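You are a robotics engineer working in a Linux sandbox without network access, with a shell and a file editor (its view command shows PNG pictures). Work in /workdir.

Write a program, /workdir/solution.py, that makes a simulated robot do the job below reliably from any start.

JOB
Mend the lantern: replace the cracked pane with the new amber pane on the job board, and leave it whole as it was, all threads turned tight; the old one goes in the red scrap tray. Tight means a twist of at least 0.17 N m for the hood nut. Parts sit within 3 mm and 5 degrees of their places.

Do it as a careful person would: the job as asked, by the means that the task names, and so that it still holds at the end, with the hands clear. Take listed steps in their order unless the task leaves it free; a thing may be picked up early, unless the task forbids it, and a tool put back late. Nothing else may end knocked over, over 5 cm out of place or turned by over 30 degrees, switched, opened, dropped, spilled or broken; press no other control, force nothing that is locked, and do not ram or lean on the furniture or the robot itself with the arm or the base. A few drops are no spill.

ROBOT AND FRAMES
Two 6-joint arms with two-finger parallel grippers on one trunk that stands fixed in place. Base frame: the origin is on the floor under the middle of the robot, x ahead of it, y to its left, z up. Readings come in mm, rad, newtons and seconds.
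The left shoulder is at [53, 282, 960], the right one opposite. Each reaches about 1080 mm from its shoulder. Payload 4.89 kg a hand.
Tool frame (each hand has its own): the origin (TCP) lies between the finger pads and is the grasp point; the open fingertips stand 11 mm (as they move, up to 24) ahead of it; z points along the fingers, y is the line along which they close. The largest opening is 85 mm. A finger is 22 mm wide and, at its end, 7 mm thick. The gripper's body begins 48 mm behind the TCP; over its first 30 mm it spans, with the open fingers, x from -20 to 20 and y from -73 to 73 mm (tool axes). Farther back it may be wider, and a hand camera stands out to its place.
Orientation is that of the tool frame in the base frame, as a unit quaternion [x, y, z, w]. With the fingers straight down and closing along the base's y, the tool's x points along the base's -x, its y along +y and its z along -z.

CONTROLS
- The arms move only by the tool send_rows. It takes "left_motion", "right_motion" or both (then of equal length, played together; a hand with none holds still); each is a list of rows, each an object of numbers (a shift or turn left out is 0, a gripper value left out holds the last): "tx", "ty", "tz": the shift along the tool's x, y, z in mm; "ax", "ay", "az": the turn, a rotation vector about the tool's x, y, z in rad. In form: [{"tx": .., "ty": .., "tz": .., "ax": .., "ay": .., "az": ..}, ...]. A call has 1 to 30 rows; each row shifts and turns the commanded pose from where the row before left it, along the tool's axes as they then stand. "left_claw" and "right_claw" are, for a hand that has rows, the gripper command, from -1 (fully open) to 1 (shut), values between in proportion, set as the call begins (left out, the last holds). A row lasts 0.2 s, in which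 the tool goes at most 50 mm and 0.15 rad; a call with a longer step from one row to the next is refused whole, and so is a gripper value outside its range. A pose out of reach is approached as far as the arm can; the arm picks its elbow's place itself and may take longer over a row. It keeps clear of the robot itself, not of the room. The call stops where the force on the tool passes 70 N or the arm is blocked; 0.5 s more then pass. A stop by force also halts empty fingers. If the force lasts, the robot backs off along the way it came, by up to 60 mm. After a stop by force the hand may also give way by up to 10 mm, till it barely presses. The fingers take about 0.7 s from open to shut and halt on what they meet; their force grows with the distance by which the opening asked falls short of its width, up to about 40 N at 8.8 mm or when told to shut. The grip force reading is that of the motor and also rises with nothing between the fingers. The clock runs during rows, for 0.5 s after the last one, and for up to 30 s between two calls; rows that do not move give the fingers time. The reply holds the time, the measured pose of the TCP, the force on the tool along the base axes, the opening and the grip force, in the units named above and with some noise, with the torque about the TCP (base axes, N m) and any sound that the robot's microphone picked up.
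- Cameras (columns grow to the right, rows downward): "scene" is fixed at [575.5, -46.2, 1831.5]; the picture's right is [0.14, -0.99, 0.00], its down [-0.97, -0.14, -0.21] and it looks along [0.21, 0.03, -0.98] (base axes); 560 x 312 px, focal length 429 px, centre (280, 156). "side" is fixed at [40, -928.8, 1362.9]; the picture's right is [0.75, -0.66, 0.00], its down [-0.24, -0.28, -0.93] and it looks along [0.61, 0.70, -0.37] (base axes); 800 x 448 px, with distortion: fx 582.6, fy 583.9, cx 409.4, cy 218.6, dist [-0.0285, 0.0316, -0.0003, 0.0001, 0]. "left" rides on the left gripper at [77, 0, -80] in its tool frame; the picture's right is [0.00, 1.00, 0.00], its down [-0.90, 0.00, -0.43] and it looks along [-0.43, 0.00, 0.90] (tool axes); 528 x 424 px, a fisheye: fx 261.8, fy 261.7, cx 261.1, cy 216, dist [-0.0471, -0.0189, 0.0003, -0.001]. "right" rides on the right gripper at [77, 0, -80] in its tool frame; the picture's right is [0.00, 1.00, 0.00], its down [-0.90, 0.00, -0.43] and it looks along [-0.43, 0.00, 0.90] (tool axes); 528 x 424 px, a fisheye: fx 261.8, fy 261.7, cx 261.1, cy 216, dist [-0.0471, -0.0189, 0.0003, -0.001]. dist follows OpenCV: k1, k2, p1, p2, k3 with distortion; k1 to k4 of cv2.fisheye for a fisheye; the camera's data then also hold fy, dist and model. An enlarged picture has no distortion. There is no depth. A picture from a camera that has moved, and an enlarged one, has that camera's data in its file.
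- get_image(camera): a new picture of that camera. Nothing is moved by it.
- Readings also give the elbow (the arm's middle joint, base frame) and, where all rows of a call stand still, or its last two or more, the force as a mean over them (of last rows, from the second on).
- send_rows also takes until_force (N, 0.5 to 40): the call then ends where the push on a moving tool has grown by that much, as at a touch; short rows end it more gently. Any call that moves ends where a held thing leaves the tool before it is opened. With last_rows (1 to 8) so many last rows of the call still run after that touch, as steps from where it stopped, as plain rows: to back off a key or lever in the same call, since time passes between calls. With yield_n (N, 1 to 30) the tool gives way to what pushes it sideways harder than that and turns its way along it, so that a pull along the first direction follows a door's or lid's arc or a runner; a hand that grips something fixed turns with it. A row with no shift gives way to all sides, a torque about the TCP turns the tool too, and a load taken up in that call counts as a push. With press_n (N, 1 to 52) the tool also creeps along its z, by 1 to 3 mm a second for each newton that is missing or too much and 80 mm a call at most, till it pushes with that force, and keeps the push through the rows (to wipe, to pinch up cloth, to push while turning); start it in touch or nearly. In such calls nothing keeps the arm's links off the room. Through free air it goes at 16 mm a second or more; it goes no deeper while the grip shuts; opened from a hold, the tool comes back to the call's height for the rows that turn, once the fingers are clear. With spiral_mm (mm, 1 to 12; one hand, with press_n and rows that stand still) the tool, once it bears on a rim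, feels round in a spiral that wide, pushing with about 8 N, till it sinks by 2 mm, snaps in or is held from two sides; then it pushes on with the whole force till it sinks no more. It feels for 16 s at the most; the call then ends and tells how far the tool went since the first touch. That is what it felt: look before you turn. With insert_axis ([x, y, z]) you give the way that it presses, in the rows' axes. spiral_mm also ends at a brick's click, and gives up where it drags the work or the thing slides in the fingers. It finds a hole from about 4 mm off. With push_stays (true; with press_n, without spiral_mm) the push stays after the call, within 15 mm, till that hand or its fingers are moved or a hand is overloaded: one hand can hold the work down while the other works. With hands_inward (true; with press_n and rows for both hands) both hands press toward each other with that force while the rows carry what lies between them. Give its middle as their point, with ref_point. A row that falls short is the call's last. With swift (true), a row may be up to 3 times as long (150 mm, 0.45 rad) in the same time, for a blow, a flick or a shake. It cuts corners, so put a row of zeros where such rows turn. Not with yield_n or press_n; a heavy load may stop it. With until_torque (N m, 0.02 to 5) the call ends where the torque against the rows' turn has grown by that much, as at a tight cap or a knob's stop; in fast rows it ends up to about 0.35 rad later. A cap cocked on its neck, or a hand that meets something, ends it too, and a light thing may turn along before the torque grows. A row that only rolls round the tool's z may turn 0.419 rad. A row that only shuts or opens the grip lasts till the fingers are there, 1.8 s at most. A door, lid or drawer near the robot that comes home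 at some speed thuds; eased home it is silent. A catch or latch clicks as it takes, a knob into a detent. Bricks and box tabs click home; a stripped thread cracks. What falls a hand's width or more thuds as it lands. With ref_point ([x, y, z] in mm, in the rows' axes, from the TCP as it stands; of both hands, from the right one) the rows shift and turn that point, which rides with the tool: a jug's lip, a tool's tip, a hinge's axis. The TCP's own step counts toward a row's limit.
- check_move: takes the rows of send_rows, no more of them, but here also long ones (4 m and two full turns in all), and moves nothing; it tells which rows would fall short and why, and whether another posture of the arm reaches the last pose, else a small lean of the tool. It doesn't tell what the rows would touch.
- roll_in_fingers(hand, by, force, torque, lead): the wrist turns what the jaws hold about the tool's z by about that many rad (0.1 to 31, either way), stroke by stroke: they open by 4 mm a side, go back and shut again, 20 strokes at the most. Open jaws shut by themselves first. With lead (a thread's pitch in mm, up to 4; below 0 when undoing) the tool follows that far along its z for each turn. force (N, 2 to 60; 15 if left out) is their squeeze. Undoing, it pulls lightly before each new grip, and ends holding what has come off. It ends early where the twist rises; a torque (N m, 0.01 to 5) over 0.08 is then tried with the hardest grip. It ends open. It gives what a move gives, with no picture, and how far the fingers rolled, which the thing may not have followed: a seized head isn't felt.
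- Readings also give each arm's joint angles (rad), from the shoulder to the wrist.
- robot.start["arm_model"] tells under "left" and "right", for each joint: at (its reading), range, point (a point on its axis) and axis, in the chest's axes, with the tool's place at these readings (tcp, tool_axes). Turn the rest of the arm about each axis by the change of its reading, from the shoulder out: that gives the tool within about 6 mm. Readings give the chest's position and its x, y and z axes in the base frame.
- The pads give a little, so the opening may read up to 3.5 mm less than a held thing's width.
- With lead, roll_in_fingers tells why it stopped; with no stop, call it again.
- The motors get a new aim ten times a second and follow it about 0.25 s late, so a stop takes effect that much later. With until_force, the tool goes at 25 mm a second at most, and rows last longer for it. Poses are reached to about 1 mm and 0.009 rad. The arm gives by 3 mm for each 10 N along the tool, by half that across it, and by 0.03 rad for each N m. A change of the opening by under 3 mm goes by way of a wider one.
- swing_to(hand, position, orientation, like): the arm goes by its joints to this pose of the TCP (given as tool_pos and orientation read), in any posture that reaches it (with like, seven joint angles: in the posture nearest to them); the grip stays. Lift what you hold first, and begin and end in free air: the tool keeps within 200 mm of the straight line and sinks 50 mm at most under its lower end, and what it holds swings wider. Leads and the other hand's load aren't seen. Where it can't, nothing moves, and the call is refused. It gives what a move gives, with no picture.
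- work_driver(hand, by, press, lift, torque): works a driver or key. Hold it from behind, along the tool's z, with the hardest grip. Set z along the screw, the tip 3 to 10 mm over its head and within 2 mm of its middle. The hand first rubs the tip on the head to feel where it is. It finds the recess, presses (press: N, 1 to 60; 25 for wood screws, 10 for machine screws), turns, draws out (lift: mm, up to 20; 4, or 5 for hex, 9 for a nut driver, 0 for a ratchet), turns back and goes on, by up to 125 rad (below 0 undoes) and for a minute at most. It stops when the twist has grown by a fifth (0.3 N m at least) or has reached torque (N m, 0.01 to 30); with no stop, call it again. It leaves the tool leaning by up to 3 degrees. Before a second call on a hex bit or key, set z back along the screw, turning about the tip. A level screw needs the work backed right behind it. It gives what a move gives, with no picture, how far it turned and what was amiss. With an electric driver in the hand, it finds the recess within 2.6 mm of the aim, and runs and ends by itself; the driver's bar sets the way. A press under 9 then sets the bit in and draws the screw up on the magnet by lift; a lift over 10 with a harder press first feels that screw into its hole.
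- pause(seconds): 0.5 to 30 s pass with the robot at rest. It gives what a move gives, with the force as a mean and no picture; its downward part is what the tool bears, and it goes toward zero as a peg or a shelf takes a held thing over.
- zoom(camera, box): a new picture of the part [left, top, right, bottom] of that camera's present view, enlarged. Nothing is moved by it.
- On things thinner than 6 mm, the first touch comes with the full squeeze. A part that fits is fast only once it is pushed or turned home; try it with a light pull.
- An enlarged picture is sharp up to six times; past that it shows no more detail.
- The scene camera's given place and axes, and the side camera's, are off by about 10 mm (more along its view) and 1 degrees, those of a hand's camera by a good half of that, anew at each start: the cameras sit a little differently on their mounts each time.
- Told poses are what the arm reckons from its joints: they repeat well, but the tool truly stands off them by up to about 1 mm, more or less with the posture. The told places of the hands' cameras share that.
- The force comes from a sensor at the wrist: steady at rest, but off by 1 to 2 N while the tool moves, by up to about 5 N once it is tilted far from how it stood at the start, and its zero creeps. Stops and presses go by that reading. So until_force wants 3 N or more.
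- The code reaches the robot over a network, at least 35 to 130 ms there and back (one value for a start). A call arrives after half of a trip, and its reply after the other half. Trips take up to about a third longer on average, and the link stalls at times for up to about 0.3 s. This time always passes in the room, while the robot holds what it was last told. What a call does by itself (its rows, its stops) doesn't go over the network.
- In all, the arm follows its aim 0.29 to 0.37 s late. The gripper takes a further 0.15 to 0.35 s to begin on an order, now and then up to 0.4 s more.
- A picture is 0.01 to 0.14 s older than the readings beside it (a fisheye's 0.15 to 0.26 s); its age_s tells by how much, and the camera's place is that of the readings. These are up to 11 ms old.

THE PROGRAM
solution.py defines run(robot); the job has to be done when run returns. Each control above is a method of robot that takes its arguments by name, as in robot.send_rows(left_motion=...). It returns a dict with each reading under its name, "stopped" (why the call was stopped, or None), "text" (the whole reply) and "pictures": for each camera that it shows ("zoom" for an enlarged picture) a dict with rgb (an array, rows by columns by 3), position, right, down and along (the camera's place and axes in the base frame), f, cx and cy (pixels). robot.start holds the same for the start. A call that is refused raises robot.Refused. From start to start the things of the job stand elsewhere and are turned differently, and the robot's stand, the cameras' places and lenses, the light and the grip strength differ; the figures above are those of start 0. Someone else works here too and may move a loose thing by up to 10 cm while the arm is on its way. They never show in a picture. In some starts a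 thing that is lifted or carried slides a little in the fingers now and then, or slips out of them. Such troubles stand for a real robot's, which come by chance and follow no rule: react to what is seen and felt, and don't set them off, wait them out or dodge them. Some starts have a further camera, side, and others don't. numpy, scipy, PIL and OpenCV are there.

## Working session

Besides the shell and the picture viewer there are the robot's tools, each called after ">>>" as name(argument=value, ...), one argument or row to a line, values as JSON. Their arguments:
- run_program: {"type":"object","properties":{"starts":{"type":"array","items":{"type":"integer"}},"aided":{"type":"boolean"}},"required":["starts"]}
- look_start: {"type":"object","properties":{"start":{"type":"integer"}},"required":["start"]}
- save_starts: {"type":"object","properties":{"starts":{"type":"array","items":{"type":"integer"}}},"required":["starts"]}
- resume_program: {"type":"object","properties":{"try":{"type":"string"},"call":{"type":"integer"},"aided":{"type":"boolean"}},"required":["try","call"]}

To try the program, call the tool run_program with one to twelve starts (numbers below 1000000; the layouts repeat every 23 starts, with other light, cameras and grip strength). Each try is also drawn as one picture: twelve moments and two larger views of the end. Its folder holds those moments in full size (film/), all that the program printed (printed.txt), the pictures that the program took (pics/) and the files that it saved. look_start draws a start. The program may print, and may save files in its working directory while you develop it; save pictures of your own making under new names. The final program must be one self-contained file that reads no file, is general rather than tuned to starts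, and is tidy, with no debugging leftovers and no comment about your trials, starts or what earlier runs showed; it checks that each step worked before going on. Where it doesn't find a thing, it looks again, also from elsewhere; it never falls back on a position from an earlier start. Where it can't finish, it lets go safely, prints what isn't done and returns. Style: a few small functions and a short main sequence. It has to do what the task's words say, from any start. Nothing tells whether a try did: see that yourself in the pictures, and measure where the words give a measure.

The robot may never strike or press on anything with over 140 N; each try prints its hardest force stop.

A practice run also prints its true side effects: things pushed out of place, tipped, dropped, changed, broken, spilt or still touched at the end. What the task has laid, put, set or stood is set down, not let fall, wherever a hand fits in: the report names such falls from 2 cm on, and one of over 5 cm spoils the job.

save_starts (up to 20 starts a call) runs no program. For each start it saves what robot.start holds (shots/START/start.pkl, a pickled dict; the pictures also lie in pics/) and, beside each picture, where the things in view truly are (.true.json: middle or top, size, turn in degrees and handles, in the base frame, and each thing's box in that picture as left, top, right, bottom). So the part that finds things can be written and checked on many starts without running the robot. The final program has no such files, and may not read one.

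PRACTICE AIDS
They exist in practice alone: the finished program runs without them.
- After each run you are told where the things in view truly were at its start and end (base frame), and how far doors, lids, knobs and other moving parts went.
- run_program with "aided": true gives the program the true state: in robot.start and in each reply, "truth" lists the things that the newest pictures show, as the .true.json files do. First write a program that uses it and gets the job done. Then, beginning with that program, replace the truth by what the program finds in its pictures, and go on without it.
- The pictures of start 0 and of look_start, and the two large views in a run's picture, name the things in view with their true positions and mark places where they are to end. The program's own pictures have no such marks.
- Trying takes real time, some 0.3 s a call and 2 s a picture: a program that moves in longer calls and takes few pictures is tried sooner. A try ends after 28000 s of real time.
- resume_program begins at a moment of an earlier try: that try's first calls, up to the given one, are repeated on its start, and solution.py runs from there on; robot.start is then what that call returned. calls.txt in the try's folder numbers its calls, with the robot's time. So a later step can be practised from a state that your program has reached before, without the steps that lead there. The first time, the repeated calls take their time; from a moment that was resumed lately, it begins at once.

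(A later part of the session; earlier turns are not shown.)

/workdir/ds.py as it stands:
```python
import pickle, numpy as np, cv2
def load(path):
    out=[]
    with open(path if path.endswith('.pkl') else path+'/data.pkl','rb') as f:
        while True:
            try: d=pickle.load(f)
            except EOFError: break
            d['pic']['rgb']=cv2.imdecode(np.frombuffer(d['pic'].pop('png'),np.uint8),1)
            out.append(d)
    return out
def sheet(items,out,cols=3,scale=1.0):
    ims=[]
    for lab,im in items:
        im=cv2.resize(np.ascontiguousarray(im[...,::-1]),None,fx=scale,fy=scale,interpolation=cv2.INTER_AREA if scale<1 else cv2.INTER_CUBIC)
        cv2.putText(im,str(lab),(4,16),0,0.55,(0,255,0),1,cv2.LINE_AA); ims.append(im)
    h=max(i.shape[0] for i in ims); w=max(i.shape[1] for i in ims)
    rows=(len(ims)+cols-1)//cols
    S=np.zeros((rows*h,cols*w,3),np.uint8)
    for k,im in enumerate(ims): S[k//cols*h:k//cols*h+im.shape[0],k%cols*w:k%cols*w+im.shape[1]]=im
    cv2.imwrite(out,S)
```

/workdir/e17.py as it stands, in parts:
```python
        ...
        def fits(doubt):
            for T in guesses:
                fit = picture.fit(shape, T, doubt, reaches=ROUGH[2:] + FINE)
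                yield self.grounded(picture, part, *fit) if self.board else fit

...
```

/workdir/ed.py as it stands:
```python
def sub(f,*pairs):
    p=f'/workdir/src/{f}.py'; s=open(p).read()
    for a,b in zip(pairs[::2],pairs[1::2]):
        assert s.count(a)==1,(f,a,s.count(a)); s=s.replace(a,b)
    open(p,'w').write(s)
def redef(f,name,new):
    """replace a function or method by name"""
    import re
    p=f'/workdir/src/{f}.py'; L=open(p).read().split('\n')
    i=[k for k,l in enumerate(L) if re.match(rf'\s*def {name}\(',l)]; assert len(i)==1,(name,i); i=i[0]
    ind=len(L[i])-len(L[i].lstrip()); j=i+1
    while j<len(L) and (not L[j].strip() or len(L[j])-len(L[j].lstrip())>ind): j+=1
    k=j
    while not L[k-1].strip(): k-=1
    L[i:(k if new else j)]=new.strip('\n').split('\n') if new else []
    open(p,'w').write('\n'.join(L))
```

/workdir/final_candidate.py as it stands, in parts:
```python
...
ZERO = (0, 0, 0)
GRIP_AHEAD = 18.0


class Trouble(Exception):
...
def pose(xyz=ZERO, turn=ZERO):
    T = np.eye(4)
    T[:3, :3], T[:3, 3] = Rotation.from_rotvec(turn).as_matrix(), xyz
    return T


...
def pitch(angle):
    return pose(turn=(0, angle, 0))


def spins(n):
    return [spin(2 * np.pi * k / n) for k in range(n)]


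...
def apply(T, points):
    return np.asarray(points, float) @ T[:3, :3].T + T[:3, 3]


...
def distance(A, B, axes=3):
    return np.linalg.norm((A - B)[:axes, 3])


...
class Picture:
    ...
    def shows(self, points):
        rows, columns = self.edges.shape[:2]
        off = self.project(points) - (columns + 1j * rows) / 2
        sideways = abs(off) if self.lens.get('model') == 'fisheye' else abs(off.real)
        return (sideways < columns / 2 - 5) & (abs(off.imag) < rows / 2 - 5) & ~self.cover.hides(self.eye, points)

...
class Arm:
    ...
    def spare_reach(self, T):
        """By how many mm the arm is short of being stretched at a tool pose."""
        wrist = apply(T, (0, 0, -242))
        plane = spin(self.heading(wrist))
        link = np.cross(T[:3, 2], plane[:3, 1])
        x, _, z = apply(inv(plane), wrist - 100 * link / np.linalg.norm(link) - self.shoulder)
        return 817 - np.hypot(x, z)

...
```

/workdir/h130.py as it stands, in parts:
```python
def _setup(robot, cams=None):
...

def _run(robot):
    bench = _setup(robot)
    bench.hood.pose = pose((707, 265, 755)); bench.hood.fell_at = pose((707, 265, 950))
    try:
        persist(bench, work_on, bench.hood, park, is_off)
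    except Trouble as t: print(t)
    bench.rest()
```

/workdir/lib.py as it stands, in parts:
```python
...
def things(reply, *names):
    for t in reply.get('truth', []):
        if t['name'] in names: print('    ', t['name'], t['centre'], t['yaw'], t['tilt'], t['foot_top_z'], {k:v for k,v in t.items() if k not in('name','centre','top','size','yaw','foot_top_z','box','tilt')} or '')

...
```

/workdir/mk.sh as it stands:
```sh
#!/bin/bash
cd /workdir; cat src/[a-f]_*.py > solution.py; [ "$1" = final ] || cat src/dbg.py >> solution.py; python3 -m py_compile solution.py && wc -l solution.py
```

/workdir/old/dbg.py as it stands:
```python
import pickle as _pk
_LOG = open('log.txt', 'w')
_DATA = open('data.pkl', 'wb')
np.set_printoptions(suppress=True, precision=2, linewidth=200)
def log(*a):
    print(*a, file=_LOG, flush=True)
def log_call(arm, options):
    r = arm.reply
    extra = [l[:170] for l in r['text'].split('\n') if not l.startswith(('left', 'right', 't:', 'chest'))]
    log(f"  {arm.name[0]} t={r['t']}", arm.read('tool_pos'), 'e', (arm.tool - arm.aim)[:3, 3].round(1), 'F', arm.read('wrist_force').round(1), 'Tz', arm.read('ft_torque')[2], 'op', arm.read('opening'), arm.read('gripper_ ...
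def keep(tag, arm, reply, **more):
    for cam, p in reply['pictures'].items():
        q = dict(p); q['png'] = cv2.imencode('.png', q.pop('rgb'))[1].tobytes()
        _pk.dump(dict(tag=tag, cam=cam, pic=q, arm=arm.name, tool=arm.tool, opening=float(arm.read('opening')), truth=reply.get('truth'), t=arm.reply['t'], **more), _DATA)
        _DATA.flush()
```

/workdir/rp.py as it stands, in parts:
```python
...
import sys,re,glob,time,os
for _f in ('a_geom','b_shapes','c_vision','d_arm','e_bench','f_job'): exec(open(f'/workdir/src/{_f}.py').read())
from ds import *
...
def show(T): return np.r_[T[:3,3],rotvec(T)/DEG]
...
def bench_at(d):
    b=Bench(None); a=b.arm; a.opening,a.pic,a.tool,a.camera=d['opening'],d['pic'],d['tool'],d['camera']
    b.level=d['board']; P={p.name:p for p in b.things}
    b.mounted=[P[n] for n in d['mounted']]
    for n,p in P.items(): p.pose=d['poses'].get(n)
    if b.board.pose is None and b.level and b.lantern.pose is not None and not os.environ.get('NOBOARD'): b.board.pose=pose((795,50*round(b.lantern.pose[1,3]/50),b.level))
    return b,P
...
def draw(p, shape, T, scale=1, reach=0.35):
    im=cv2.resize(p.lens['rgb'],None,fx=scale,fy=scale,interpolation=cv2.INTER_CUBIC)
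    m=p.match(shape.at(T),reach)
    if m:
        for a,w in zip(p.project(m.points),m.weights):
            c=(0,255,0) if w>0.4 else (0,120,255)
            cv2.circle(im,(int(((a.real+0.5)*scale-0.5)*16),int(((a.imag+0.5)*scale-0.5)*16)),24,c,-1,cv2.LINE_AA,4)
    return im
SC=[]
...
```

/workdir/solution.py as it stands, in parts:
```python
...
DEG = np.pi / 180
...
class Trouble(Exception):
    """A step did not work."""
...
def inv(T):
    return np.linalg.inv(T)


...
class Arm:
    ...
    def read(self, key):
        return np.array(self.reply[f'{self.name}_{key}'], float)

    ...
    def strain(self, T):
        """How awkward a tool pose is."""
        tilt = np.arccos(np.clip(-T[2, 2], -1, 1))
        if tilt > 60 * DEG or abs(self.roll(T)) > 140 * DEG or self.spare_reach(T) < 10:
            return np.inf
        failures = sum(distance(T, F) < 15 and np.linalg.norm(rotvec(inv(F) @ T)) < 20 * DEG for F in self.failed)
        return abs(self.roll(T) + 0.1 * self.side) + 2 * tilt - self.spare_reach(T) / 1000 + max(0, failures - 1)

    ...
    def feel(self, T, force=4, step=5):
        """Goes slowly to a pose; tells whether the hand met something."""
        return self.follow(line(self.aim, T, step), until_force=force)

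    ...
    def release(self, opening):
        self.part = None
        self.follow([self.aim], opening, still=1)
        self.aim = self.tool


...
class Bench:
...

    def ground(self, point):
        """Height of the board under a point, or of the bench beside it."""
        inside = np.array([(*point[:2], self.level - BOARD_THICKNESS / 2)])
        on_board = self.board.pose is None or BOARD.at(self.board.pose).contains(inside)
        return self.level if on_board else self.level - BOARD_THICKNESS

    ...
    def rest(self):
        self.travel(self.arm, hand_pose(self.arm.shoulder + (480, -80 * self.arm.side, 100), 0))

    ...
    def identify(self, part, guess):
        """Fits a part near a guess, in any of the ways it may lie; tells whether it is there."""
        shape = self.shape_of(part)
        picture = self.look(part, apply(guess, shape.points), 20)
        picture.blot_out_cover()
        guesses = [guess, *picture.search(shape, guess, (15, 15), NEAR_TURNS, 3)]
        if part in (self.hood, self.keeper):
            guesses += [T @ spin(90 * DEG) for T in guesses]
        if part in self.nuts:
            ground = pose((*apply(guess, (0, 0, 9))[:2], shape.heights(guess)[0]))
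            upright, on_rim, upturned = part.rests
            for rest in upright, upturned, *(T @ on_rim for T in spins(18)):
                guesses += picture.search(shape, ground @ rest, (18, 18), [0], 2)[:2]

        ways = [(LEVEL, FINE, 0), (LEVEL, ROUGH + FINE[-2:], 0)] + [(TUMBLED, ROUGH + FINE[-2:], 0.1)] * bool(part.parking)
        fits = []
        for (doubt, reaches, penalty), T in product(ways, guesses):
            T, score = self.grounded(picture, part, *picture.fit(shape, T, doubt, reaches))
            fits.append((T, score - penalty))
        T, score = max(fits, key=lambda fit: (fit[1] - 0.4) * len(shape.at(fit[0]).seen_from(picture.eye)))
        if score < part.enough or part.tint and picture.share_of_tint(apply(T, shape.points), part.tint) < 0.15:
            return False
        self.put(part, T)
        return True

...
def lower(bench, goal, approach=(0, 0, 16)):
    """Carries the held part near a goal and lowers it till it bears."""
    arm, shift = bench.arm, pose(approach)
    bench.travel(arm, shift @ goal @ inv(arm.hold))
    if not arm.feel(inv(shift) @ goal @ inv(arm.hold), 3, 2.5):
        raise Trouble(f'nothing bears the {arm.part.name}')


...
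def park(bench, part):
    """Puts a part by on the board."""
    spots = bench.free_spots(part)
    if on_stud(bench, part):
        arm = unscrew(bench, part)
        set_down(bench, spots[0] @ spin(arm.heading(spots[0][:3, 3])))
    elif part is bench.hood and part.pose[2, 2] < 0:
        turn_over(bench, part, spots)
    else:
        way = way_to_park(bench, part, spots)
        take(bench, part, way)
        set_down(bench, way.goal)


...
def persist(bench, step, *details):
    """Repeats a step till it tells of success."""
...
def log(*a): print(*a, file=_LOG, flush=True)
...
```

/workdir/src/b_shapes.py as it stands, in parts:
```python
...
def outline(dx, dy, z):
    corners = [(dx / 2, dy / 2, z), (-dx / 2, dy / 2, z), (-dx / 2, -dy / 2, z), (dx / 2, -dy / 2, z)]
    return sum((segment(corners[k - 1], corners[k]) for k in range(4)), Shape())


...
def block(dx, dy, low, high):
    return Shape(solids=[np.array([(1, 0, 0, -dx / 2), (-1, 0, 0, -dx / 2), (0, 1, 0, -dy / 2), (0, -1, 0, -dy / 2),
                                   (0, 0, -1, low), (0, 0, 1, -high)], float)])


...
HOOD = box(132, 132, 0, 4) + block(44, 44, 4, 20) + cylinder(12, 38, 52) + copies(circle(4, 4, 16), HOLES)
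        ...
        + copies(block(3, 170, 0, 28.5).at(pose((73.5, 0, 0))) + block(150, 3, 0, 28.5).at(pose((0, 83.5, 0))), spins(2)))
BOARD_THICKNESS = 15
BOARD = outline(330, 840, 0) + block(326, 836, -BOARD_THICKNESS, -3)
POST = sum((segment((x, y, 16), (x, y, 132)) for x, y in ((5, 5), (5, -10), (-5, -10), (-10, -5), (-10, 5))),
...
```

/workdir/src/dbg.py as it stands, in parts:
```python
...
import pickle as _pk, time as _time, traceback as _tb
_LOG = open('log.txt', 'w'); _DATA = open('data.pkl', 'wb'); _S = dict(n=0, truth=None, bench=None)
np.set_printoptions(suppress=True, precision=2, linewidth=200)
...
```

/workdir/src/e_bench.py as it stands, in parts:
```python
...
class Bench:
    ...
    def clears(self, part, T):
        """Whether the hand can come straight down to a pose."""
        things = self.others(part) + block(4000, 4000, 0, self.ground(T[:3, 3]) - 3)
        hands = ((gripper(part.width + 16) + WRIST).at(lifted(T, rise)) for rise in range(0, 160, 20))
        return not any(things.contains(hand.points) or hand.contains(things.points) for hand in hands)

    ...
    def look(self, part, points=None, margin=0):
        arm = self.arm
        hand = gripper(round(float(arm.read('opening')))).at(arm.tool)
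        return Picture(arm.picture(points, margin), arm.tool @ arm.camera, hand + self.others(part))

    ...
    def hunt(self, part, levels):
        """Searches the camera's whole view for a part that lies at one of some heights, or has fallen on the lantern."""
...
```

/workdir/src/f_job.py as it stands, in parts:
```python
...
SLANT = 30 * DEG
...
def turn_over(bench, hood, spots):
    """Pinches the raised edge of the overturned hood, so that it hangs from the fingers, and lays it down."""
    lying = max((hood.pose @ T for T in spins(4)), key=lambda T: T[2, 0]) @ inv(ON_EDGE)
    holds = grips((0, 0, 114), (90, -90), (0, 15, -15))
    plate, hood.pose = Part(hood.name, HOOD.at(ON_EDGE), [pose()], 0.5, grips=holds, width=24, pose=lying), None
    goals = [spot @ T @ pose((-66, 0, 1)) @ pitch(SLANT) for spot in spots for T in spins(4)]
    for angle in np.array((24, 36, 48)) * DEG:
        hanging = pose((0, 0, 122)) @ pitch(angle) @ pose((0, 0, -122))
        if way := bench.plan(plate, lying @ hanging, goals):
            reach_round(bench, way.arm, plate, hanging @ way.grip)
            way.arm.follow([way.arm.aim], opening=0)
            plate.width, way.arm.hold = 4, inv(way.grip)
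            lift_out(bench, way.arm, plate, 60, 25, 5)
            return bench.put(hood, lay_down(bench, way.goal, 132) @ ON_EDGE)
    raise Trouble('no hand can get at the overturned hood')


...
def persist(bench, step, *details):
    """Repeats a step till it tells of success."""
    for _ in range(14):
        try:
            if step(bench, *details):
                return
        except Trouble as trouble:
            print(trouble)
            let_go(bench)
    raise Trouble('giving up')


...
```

View /workdir/v/a.png

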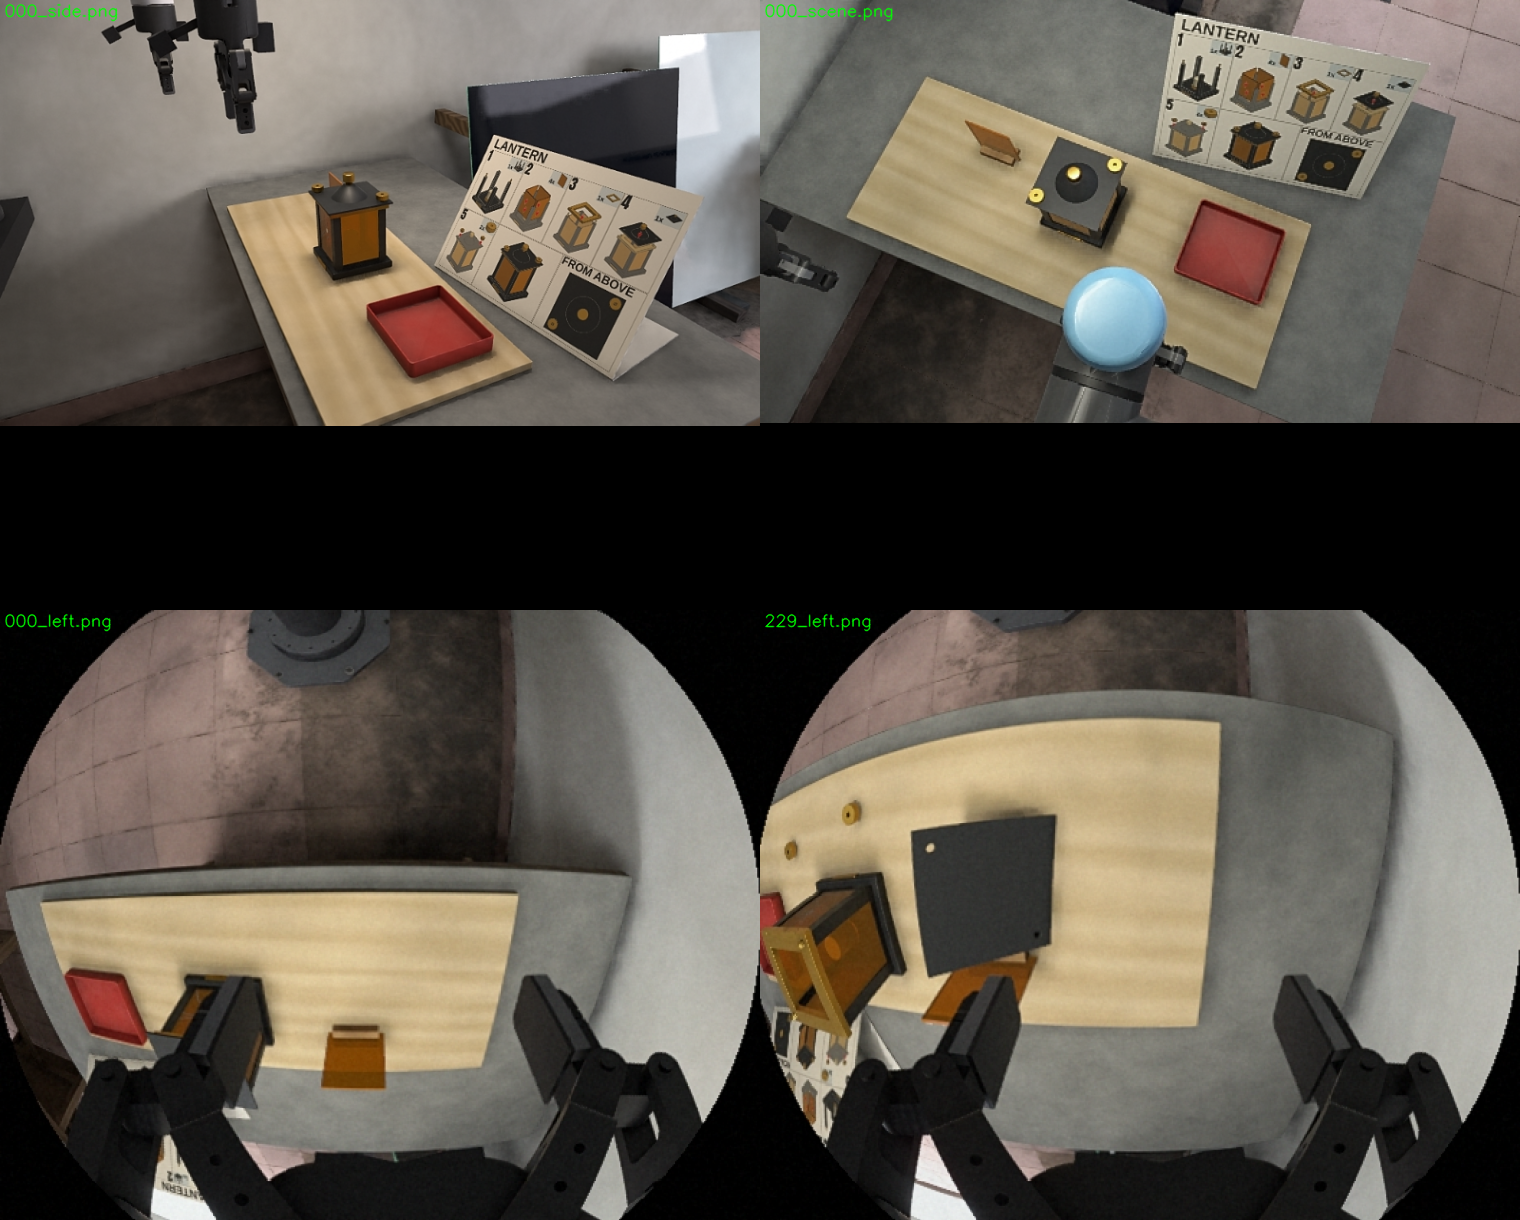

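```bash
cd /workdir && cat > e28.py <<'E'
from ed import *
sub('b_shapes', '''BOARD_THICKNESS = 15
BOARD = outline(330, 840, 0) + block(326, 836, -BOARD_THICKNESS, -3)''', '''BOARD_LENGTH, BOARD_THICKNESS = 840, 15
BOARD = outline(330, BOARD_LENGTH, 0) + block(326, BOARD_LENGTH - 4, -BOARD_THICKNESS, -3)''')
sub('a_geom', "GRIP_AHEAD = 18.0\n", "GRIP_AHEAD = 18.0\nWRIST_JOINT = (0, 0, -242)\n")
sub('d_arm', "apply(T, (0, 0, -242))", "apply(T, WRIST_JOINT)")
sub('e_bench', '''        """Whether the hand can come straight down to a pose."""
''', '''        """Whether the hand can come straight down to a pose, with the wrist between the board's ends and so off the walls."""
        if abs(apply(T, WRIST_JOINT)[1] - self.lantern.pose[1, 3]) > BOARD_LENGTH / 2:
            return False
''')
sub('f_job', "goals = [spot @ T @ pose((-66, 0, 1)) @ pitch(SLANT) for spot in spots for T in spins(4)]",
 "goals = [spot @ pose((66, 0, 1), (0, 0, np.pi)) @ pitch(SLANT) for spot in spots]")
E
python3 e28.py; ./mk.sh; cat > fp.py <<'E'
import sys
from rp import *
from copy import copy
for run in sorted(glob.glob('runs/'+sys.argv[1])):
    D=load(run)
    for d in D:
        if d['pic'].get('model')!='fisheye' or d['board'] is None or d['held'] or 'shows_crack' in d['tag']: continue
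        out=[]
        for absent in (True,False):
            b,P=bench_at(d); h=P['hood']; true=h.pose
            if not absent and (h in b.mounted or not b.look(h).shows(apply(true,HOOD.points)).mean()>0.3): continue
            if absent:
                g=copy(h); b.things.append(g)
            if h in b.mounted: b.mounted.remove(h)
            h.pose=None; SC.clear()
            ok=b.hunt(h,[b.level])
            ov=max([s for T,s in SC if T[2,2]<0],default=0)
            out.append(f"{'absent' if absent else 'there'} {ok} ov {ov:.2f} "+(f"z {h.pose[2,2]:.1f} off {distance(h.pose,true):.0f}" if ok else ''))
        print(run[5:],d['n'],d['tag'][-28:],' | '.join(out),flush=True)
E
nproc; (timeout 550 python3 fp.py '034_start11[678]' > /tmp/fp1.txt 2>&1 &); timeout 550 python3 fp.py '034_start12[135]' > /tmp/fp2.txt 2>&1; cat /tmp/fp1.txt /tmp/fp2.txt
```

```text
1252 solution.py
2
034_start116 7 e/<module>/survey/find_board absent True ov 0.42 z 1.0 off 318
034_start116 8 vey/locate/search_round/hunt absent False ov 0.40 
034_start116 15 vey/locate/search_round/hunt absent True ov 0.70 z -0.7 off 289
034_start116 19 ule>/work_on/park/free_spots absent True ov 0.61 z -0.7 off 249
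034_start116 24 ule>/work_on/park/free_spots absent False ov 0.25 
034_start116 29 ule>/work_on/park/free_spots absent False ov 0.42 
034_start116 34 ule>/work_on/park/free_spots absent False ov 0.44  | there True ov 0.49 z 1.0 off 1
034_start116 77 _on/locate/search_round/hunt absent True ov 0.69 z -0.7 off 294
034_start117 7 e/<module>/survey/find_board absent False ov 0.57 
034_start117 8 vey/locate/search_round/hunt absent False ov 0.41 
034_start117 15 vey/locate/search_round/hunt absent True ov 0.23 z 1.0 off 142
034_start117 16 vey/locate/search_round/hunt absent False ov 0.57 
034_start117 20 ule>/work_on/park/free_spots absent True ov 0.60 z -0.7 off 274
034_start117 25 ule>/work_on/park/free_spots absent False ov 0.41 
034_start117 30 ule>/work_on/park/free_spots absent False ov 0.37 
034_start117 35 ule>/work_on/park/free_spots absent False ov 0.40  | there True ov 0.54 z 1.0 off 1
034_start118 7 e/<module>/survey/find_board absent True ov 0.40 z 1.0 off 324
034_start118 8 vey/locate/search_round/hunt absent False ov 0.44 
034_start118 15 vey/locate/search_round/hunt absent False ov 0.34 
034_start118 16 vey/locate/search_round/hunt absent True ov 0.35 z 1.0 off 325
034_start118 20 ule>/work_on/park/free_spots absent True ov 0.62 z -0.7 off 229
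034_start118 25 ule>/work_on/park/free_spots absent False ov 0.35 
034_start118 30 ule>/work_on/park/free_spots absent False ov 0.44 
034_start118 35 ule>/work_on/park/free_spots absent False ov 0.31  | there True ov 0.41 z 1.0 off 1
034_start118 57 _on/locate/search_round/hunt absent False ov 0.55  | there True ov 0.40 z 1.0 off 0
034_start121 7 e/<module>/survey/find_board absent False ov 0.57 
034_start121 8 vey/locate/search_round/hunt absent False ov 0.36 
034_start121 15 vey/locate/search_round/hunt absent True ov 0.70 z -0.7 off 289
034_start121 19 ule>/work_on/park/free_spots absent True ov 0.55 z 1.0 off 143
034_start121 24 ule>/work_on/park/free_spots absent False ov 0.40 
034_start121 27 _on/locate/search_round/hunt absent False ov 0.19 
034_start121 31 ule>/work_on/park/free_spots absent False ov 0.36 
034_start121 36 ule>/work_on/park/free_spots absent False ov 0.13  | there True ov 0.32 z 1.0 off 2
034_start123 8 e/<module>/survey/find_board absent True ov 0.44 z 1.0 off 322
034_start123 9 vey/locate/search_round/hunt absent False ov 0.45 
034_start123 16 vey/locate/search_round/hunt absent True ov 0.29 z 1.0 off 142
034_start123 17 vey/locate/search_round/hunt absent True ov 0.40 z 1.0 off 323
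034_start123 21 ule>/work_on/park/free_spots absent True ov 0.31 z 1.0 off 338
034_start123 26 ule>/work_on/park/free_spots absent False ov 0.33 
034_start123 31 ule>/work_on/park/free_spots absent False ov 0.34 
034_start123 36 ule>/work_on/park/free_spots absent False ov 0.38  | there True ov 0.39 z 1.0 off 0
034_start125 7 e/<module>/survey/find_board absent False ov 0.55 
034_start125 8 vey/locate/search_round/hunt absent False ov 0.42 
034_start125 15 vey/locate/search_round/hunt absent False ov 0.18 
034_start125 16 vey/locate/search_round/hunt absent False ov 0.39 
034_start125 20 ule>/work_on/park/free_spots absent True ov 0.44 z 1.0 off 143
034_start125 25 ule>/work_on/park/free_spots absent False ov 0.34 
034_start125 30 ule>/work_on/park/free_spots absent False ov 0.36 
034_start125 35 ule>/work_on/park/free_spots absent False ov 0.14  | there True ov 0.42 z 1.0 off 0
034_start125 57 _on/locate/search_round/hunt absent True ov 0.55 z -0.7 off 169 | there True ov 0.52 z 1.0 off 0
```

```bash
cd /workdir && cat > fp2.py <<'E'
from rp import *
from copy import copy
ims=[]
for run,n in (('116',15),('116',19),('116',77),('117',20),('125',57),('118',20)):
    d=load('runs/034_start'+run)[n-1]
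    b,P=bench_at(d); h=P['hood']; b.things.append(copy(h))
    if h in b.mounted: b.mounted.remove(h)
    h.pose=None; ok=b.hunt(h,[b.level]); print(run,n,ok,show(h.pose))
    ims.append((f'{run} {n}',draw(b.look(h),h.shape,h.pose)))
sheet(ims,'v/a.png',3)
E
python3 fp2.py
```

```text
116 15 True [ 821.8 -274.6  807.2 -100.2  100.5  -38.2]
116 19 True [ 986.1 -154.9  787.4 -106.7  -97.3   37.4]
116 77 True [ 812.1 -279.1  802.4 -102.3  103.4  -39.5]
117 20 True [ 976.4 -200.2  787.1    8.7 -137.1    3.4]
125 57 True [762.4 161.8 802.3 167.7  -1.7  64.5]
118 20 True [ 963.5  -96.6  788.8  -97.5 -107.3   42.9]
```

View /workdir/v/a.png

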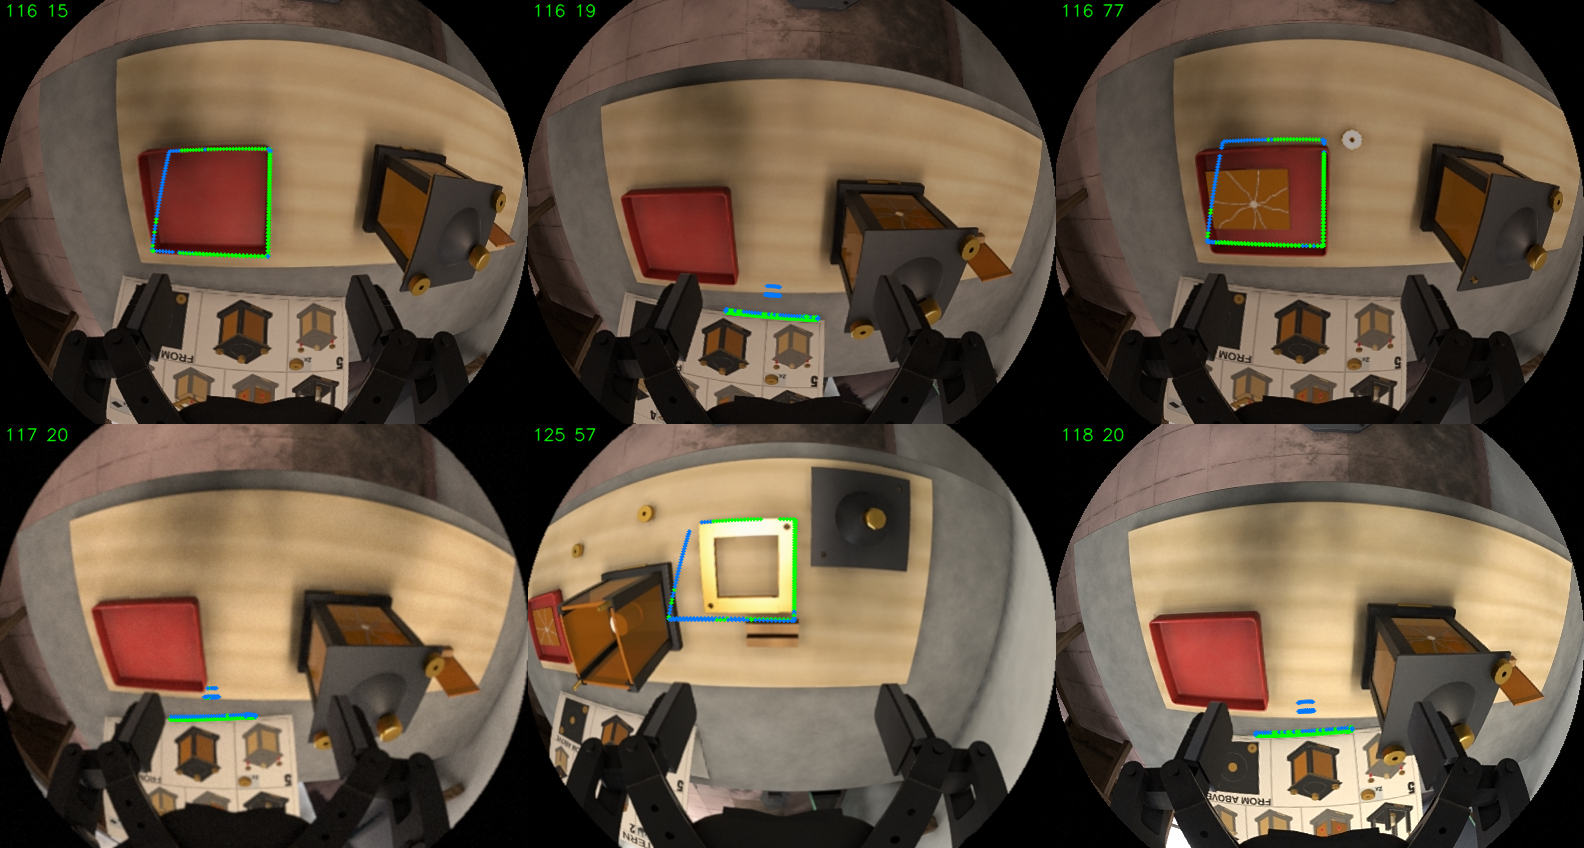

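```bash
cd /workdir && cat > e29.py <<'E'
from ed import *
sub('e_bench', '''            fits.append((T, score - penalty))
''', '''            fits.append((T, score - penalty - 0.22 * self.is_overturned(part, T)))
''', '''    def ground(self, point):''', '''    def is_overturned(self, part, T):
        return part is self.hood and T[2, 2] < 0

    def ground(self, point):''')
sub('f_job', "elif part is bench.hood and part.pose[2, 2] < 0:", "elif bench.is_overturned(part, part.pose):")
E
python3 e29.py
python3 - <<'E'
s=open('/workdir/h130.py').read()
s=s[:s.index('def _run')]
s+='''
_CAMS={'left': [[0.01672, -0.89876, -0.43812, 73.25349], [0.99985, 0.01313, 0.01123, -6.13326], [-0.00435, -0.43824, 0.89885, -81.85014], [0.0, 0.0, 0.0, 1.0]], 'right': [[0.01067, -0.90524, -0.42477, 80.54836], [0.99994, 0.00844, 0.00714, -3.90233], [-0.00288, -0.42482, 0.90527, -80.95526], [0.0, 0.0, 0.0, 1.0]]}
_lay = lay_down
def lay_down(bench, goal, length):
    if not _WRONG or length < 120: return _lay(bench, goal, length)
    x, y, a = _WRONG.pop(0); arm = bench.arm
    goal = pose((x, y, 756), (0, 0, (a + 180) * DEG)) @ pose((49, 0, 0)) @ pitch(-38 * DEG)
    log('WRONG', x, y, a, arm.strain(goal @ inv(arm.hold)))
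    lower(bench, goal, (0, 0, 20))
    arm.release(50); arm.feel(arm.aim @ pose((0, 0, -40)), 10)
    raise Trouble('test: laid wrong')


def _run(robot):
    bench = _setup(robot, _CAMS)
    bench.hood.pose = pose((707, 265, 755)); bench.hood.fell_at = pose((707, 265, 950))
    try:
        persist(bench, work_on, bench.hood, park, is_off)
    except Trouble as t: print(t)
    bench.rest()
'''
open('/workdir/h130.py','w').write(s)
E
./mk.sh; cat h130.py >> solution.py; echo "_WRONG=[(740,230,180),(730,240,-130),(700,200,-50),(720,150,110)]" >> solution.py; sed -i 's/for _ in range(14)/for _ in range(8)/' solution.py
```

```text
1255 solution.py
```

>>> resume_program(
  try="035_start130",
  call=158,
)

```text
start 130: the program crashed; ended at 372 s after 4 calls; force stops 0; side effects: none; picture: runs/037_start130/film.png
truly, at the start (base frame, mm): amber pane middle [865.0, 150.0, 812.0], turned -90.0 degrees; amber pane middle [825.0, -100.0, 828.0], turned 0.0 degrees; amber pane middle [825.0, 0.0, 828.0], turned 0.0 degrees; brass keeper middle [825.0, -50.0, 892.0], turned -90.0 degrees; lantern hood middle [825.0, -50.0, 923.0], turned -90.0 degrees; hood nut middle [775.0, 0.0, 908.0], turned -90.0 degrees; hood nut middle [875.0, -100.0, 908.0], turned -90.0 degrees; cracked pane middle [775.0, -50.0, 828.0], turned -90.0 degrees; red scrap tray top [845.0, -340.0, 759.0], turned -90.0 degrees; scrap tray middle [845.0, -340.0, 770.0], turned -90.0 degrees
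truly, at the end (base frame, mm): amber pane middle [865.0, 150.0, 812.0], turned -90.0 degrees; amber pane middle [825.0, -100.0, 828.0], turned 0.0 degrees; amber pane middle [875.0, -50.0, 828.0], turned -90.0 degrees; amber pane middle [825.0, 0.0, 828.0], turned 0.0 degrees; brass keeper middle [826.0, -51.0, 892.0], turned -90.0 degrees; lantern hood middle [774.0, 152.0, 782.0], turned 83.0 degrees; hood nut middle [687.0, -20.0, 762.0], turned -177.0 degrees; hood nut middle [711.0, -181.0, 762.0], turned -48.0 degrees; cracked pane middle [775.0, -50.0, 828.0], turned -90.0 degrees; red scrap tray top [845.0, -340.0, 759.0], turned -90.0 degrees; lantern frame middle [825.0, -50.0, 830.0], turned -90.0 degrees; job board middle [795.0, -50.0, 755.0], turned -90.0 degrees; scrap tray middle [845.0, -340.0, 770.0], turned -90.0 degrees
t 372.3 pics 0 cpu 0
Traceback (most recent call last):
  File "solution.py", line 1253, in run
    try: _run(_Robot(robot))
         ~~~~^^^^^^^^^^^^^^^
  File "solution.py", line 1295, in _run
    persist(bench, work_on, bench.hood, park, is_off)
    ~~~~~~~^^^^^^^^^^^^^^^^^^^^^^^^^^^^^^^^^^^^^^^^^^
  File "solution.py", line 1205, in g
    r = f(*a, **k)
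  File "solution.py", line 1162, in persist
    if step(bench, *details):
       ~~~~^^^^^^^^^^^^^^^^^
  File "solution.py", line 1152, in work_on
    bench.locate(part)
    ~~~~~~~~~~~~^^^^^^
  File "solution.py", line 731, in locate
    if self.identify(part, part.pose):
       ~~~~~~~~~~~~~^^^^^^^^^^^^^^^^^
  File "solution.py", line 1204, in g
    if before: before(*a, **k)
               ~~~~~~^^^^^^^^^
  File "solution.py", line 1235, in <lambda>
    _wrap(Bench, 'identify', lambda r, b, p, g: log('  identify', p.name, r, _sc(), _show(g), '->', _show(p.pose), _err(p, p.pose) if r else ''), lambda *a: log('  (hunt', _sc()))
                                                                                                                                                                            ~~~^^
  File "solution.py", line 1229, in _sc
    def _sc(): return f"#{_S['n']} " + ' '.join(f'{s:.2f}' for s in sorted(_S['scores'])[::-1][:4])
                                                                           ~~^^^^^^^^^^
KeyError: 'scores'
```

```bash
cd /workdir && cut -c1-200 runs/037_start130/log.txt | grep -v '(hunt'
```

```text
    l t=369.1 n=2 [793.2, -50.0, 1003.0] F [0.1, 0.4, 0.4] Tz 0.01 op 85.2 {'t_claw': -1.0} 
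== park hood
    l t=372.3 n=12 [675.5, 264.2, 1002.9] F [0.3, -0.1, 1.0] Tz 0.01 op 85.2 {'t_claw': -1.0} 
Traceback (most recent call last):
  File "solution.py", line 1253, in run
    try: _run(_Robot(robot))
         ~~~~^^^^^^^^^^^^^^^
  File "solution.py", line 1295, in _run
    persist(bench, work_on, bench.hood, park, is_off)
    ~~~~~~~^^^^^^^^^^^^^^^^^^^^^^^^^^^^^^^^^^^^^^^^^^
  File "solution.py", line 1205, in g
    r = f(*a, **k)
  File "solution.py", line 1162, in persist
    if step(bench, *details):
       ~~~~^^^^^^^^^^^^^^^^^
  File "solution.py", line 1152, in work_on
    bench.locate(part)
    ~~~~~~~~~~~~^^^^^^
  File "solution.py", line 731, in locate
    if self.identify(part, part.pose):
       ~~~~~~~~~~~~~^^^^^^^^^^^^^^^^^
  File "solution.py", line 1204, in g
    if before: before(*a, **k)
               ~~~~~~^^^^^^^^^
  File "solution.py", line 1235, in <lambda>
  File "solution.py", line 1229, in _sc
    def _sc(): return f"#{_S['n']} " + ' '.join(f'{s:.2f}' for s in sorted(_S['scores'])[::-1][:4])
                                                                           ~~^^^^^^^^^^
KeyError: 'scores'
```

```bash
cd /workdir && sed -i 's/_S = dict(n=0, truth=None, bench=None)/_S = dict(n=0, truth=None, bench=None, scores=[])/' src/dbg.py solution.py
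```

```text
(no output)
```

>>> resume_program(
  try="035_start130",
  call=158,
)

```text
start 130: the program ran to its end; ended at 685 s after 121 calls; force stops 0; side effects: none; picture: runs/038_start130/film.png
truly, at the start (base frame, mm): amber pane middle [865.0, 150.0, 812.0], turned -90.0 degrees; amber pane middle [825.0, -100.0, 828.0], turned 0.0 degrees; amber pane middle [825.0, 0.0, 828.0], turned 0.0 degrees; brass keeper middle [825.0, -50.0, 892.0], turned -90.0 degrees; lantern hood middle [825.0, -50.0, 923.0], turned -90.0 degrees; hood nut middle [775.0, 0.0, 908.0], turned -90.0 degrees; hood nut middle [875.0, -100.0, 908.0], turned -90.0 degrees; cracked pane middle [775.0, -50.0, 828.0], turned -90.0 degrees; red scrap tray top [845.0, -340.0, 759.0], turned -90.0 degrees; scrap tray middle [845.0, -340.0, 770.0], turned -90.0 degrees
truly, at the end (base frame, mm): amber pane middle [865.0, 150.0, 812.0], turned -90.0 degrees; amber pane middle [825.0, -100.0, 828.0], turned 0.0 degrees; amber pane middle [875.0, -50.0, 828.0], turned -90.0 degrees; amber pane middle [825.0, 0.0, 828.0], turned 0.0 degrees; brass keeper middle [826.0, -51.0, 892.0], turned -90.0 degrees; lantern hood middle [854.0, 280.0, 781.0], turned 0.0 degrees; hood nut middle [687.0, -20.0, 762.0], turned -177.0 degrees; hood nut middle [711.0, -181.0, 762.0], turned -48.0 degrees; cracked pane middle [775.0, -50.0, 828.0], turned -90.0 degrees; red scrap tray top [845.0, -340.0, 759.0], turned -90.0 degrees; scrap tray middle [845.0, -340.0, 770.0], turned -90.0 degrees
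test: laid wrong
test: laid wrong
test: laid wrong
test: laid wrong
t 685.1 pics 31 cpu 59
```

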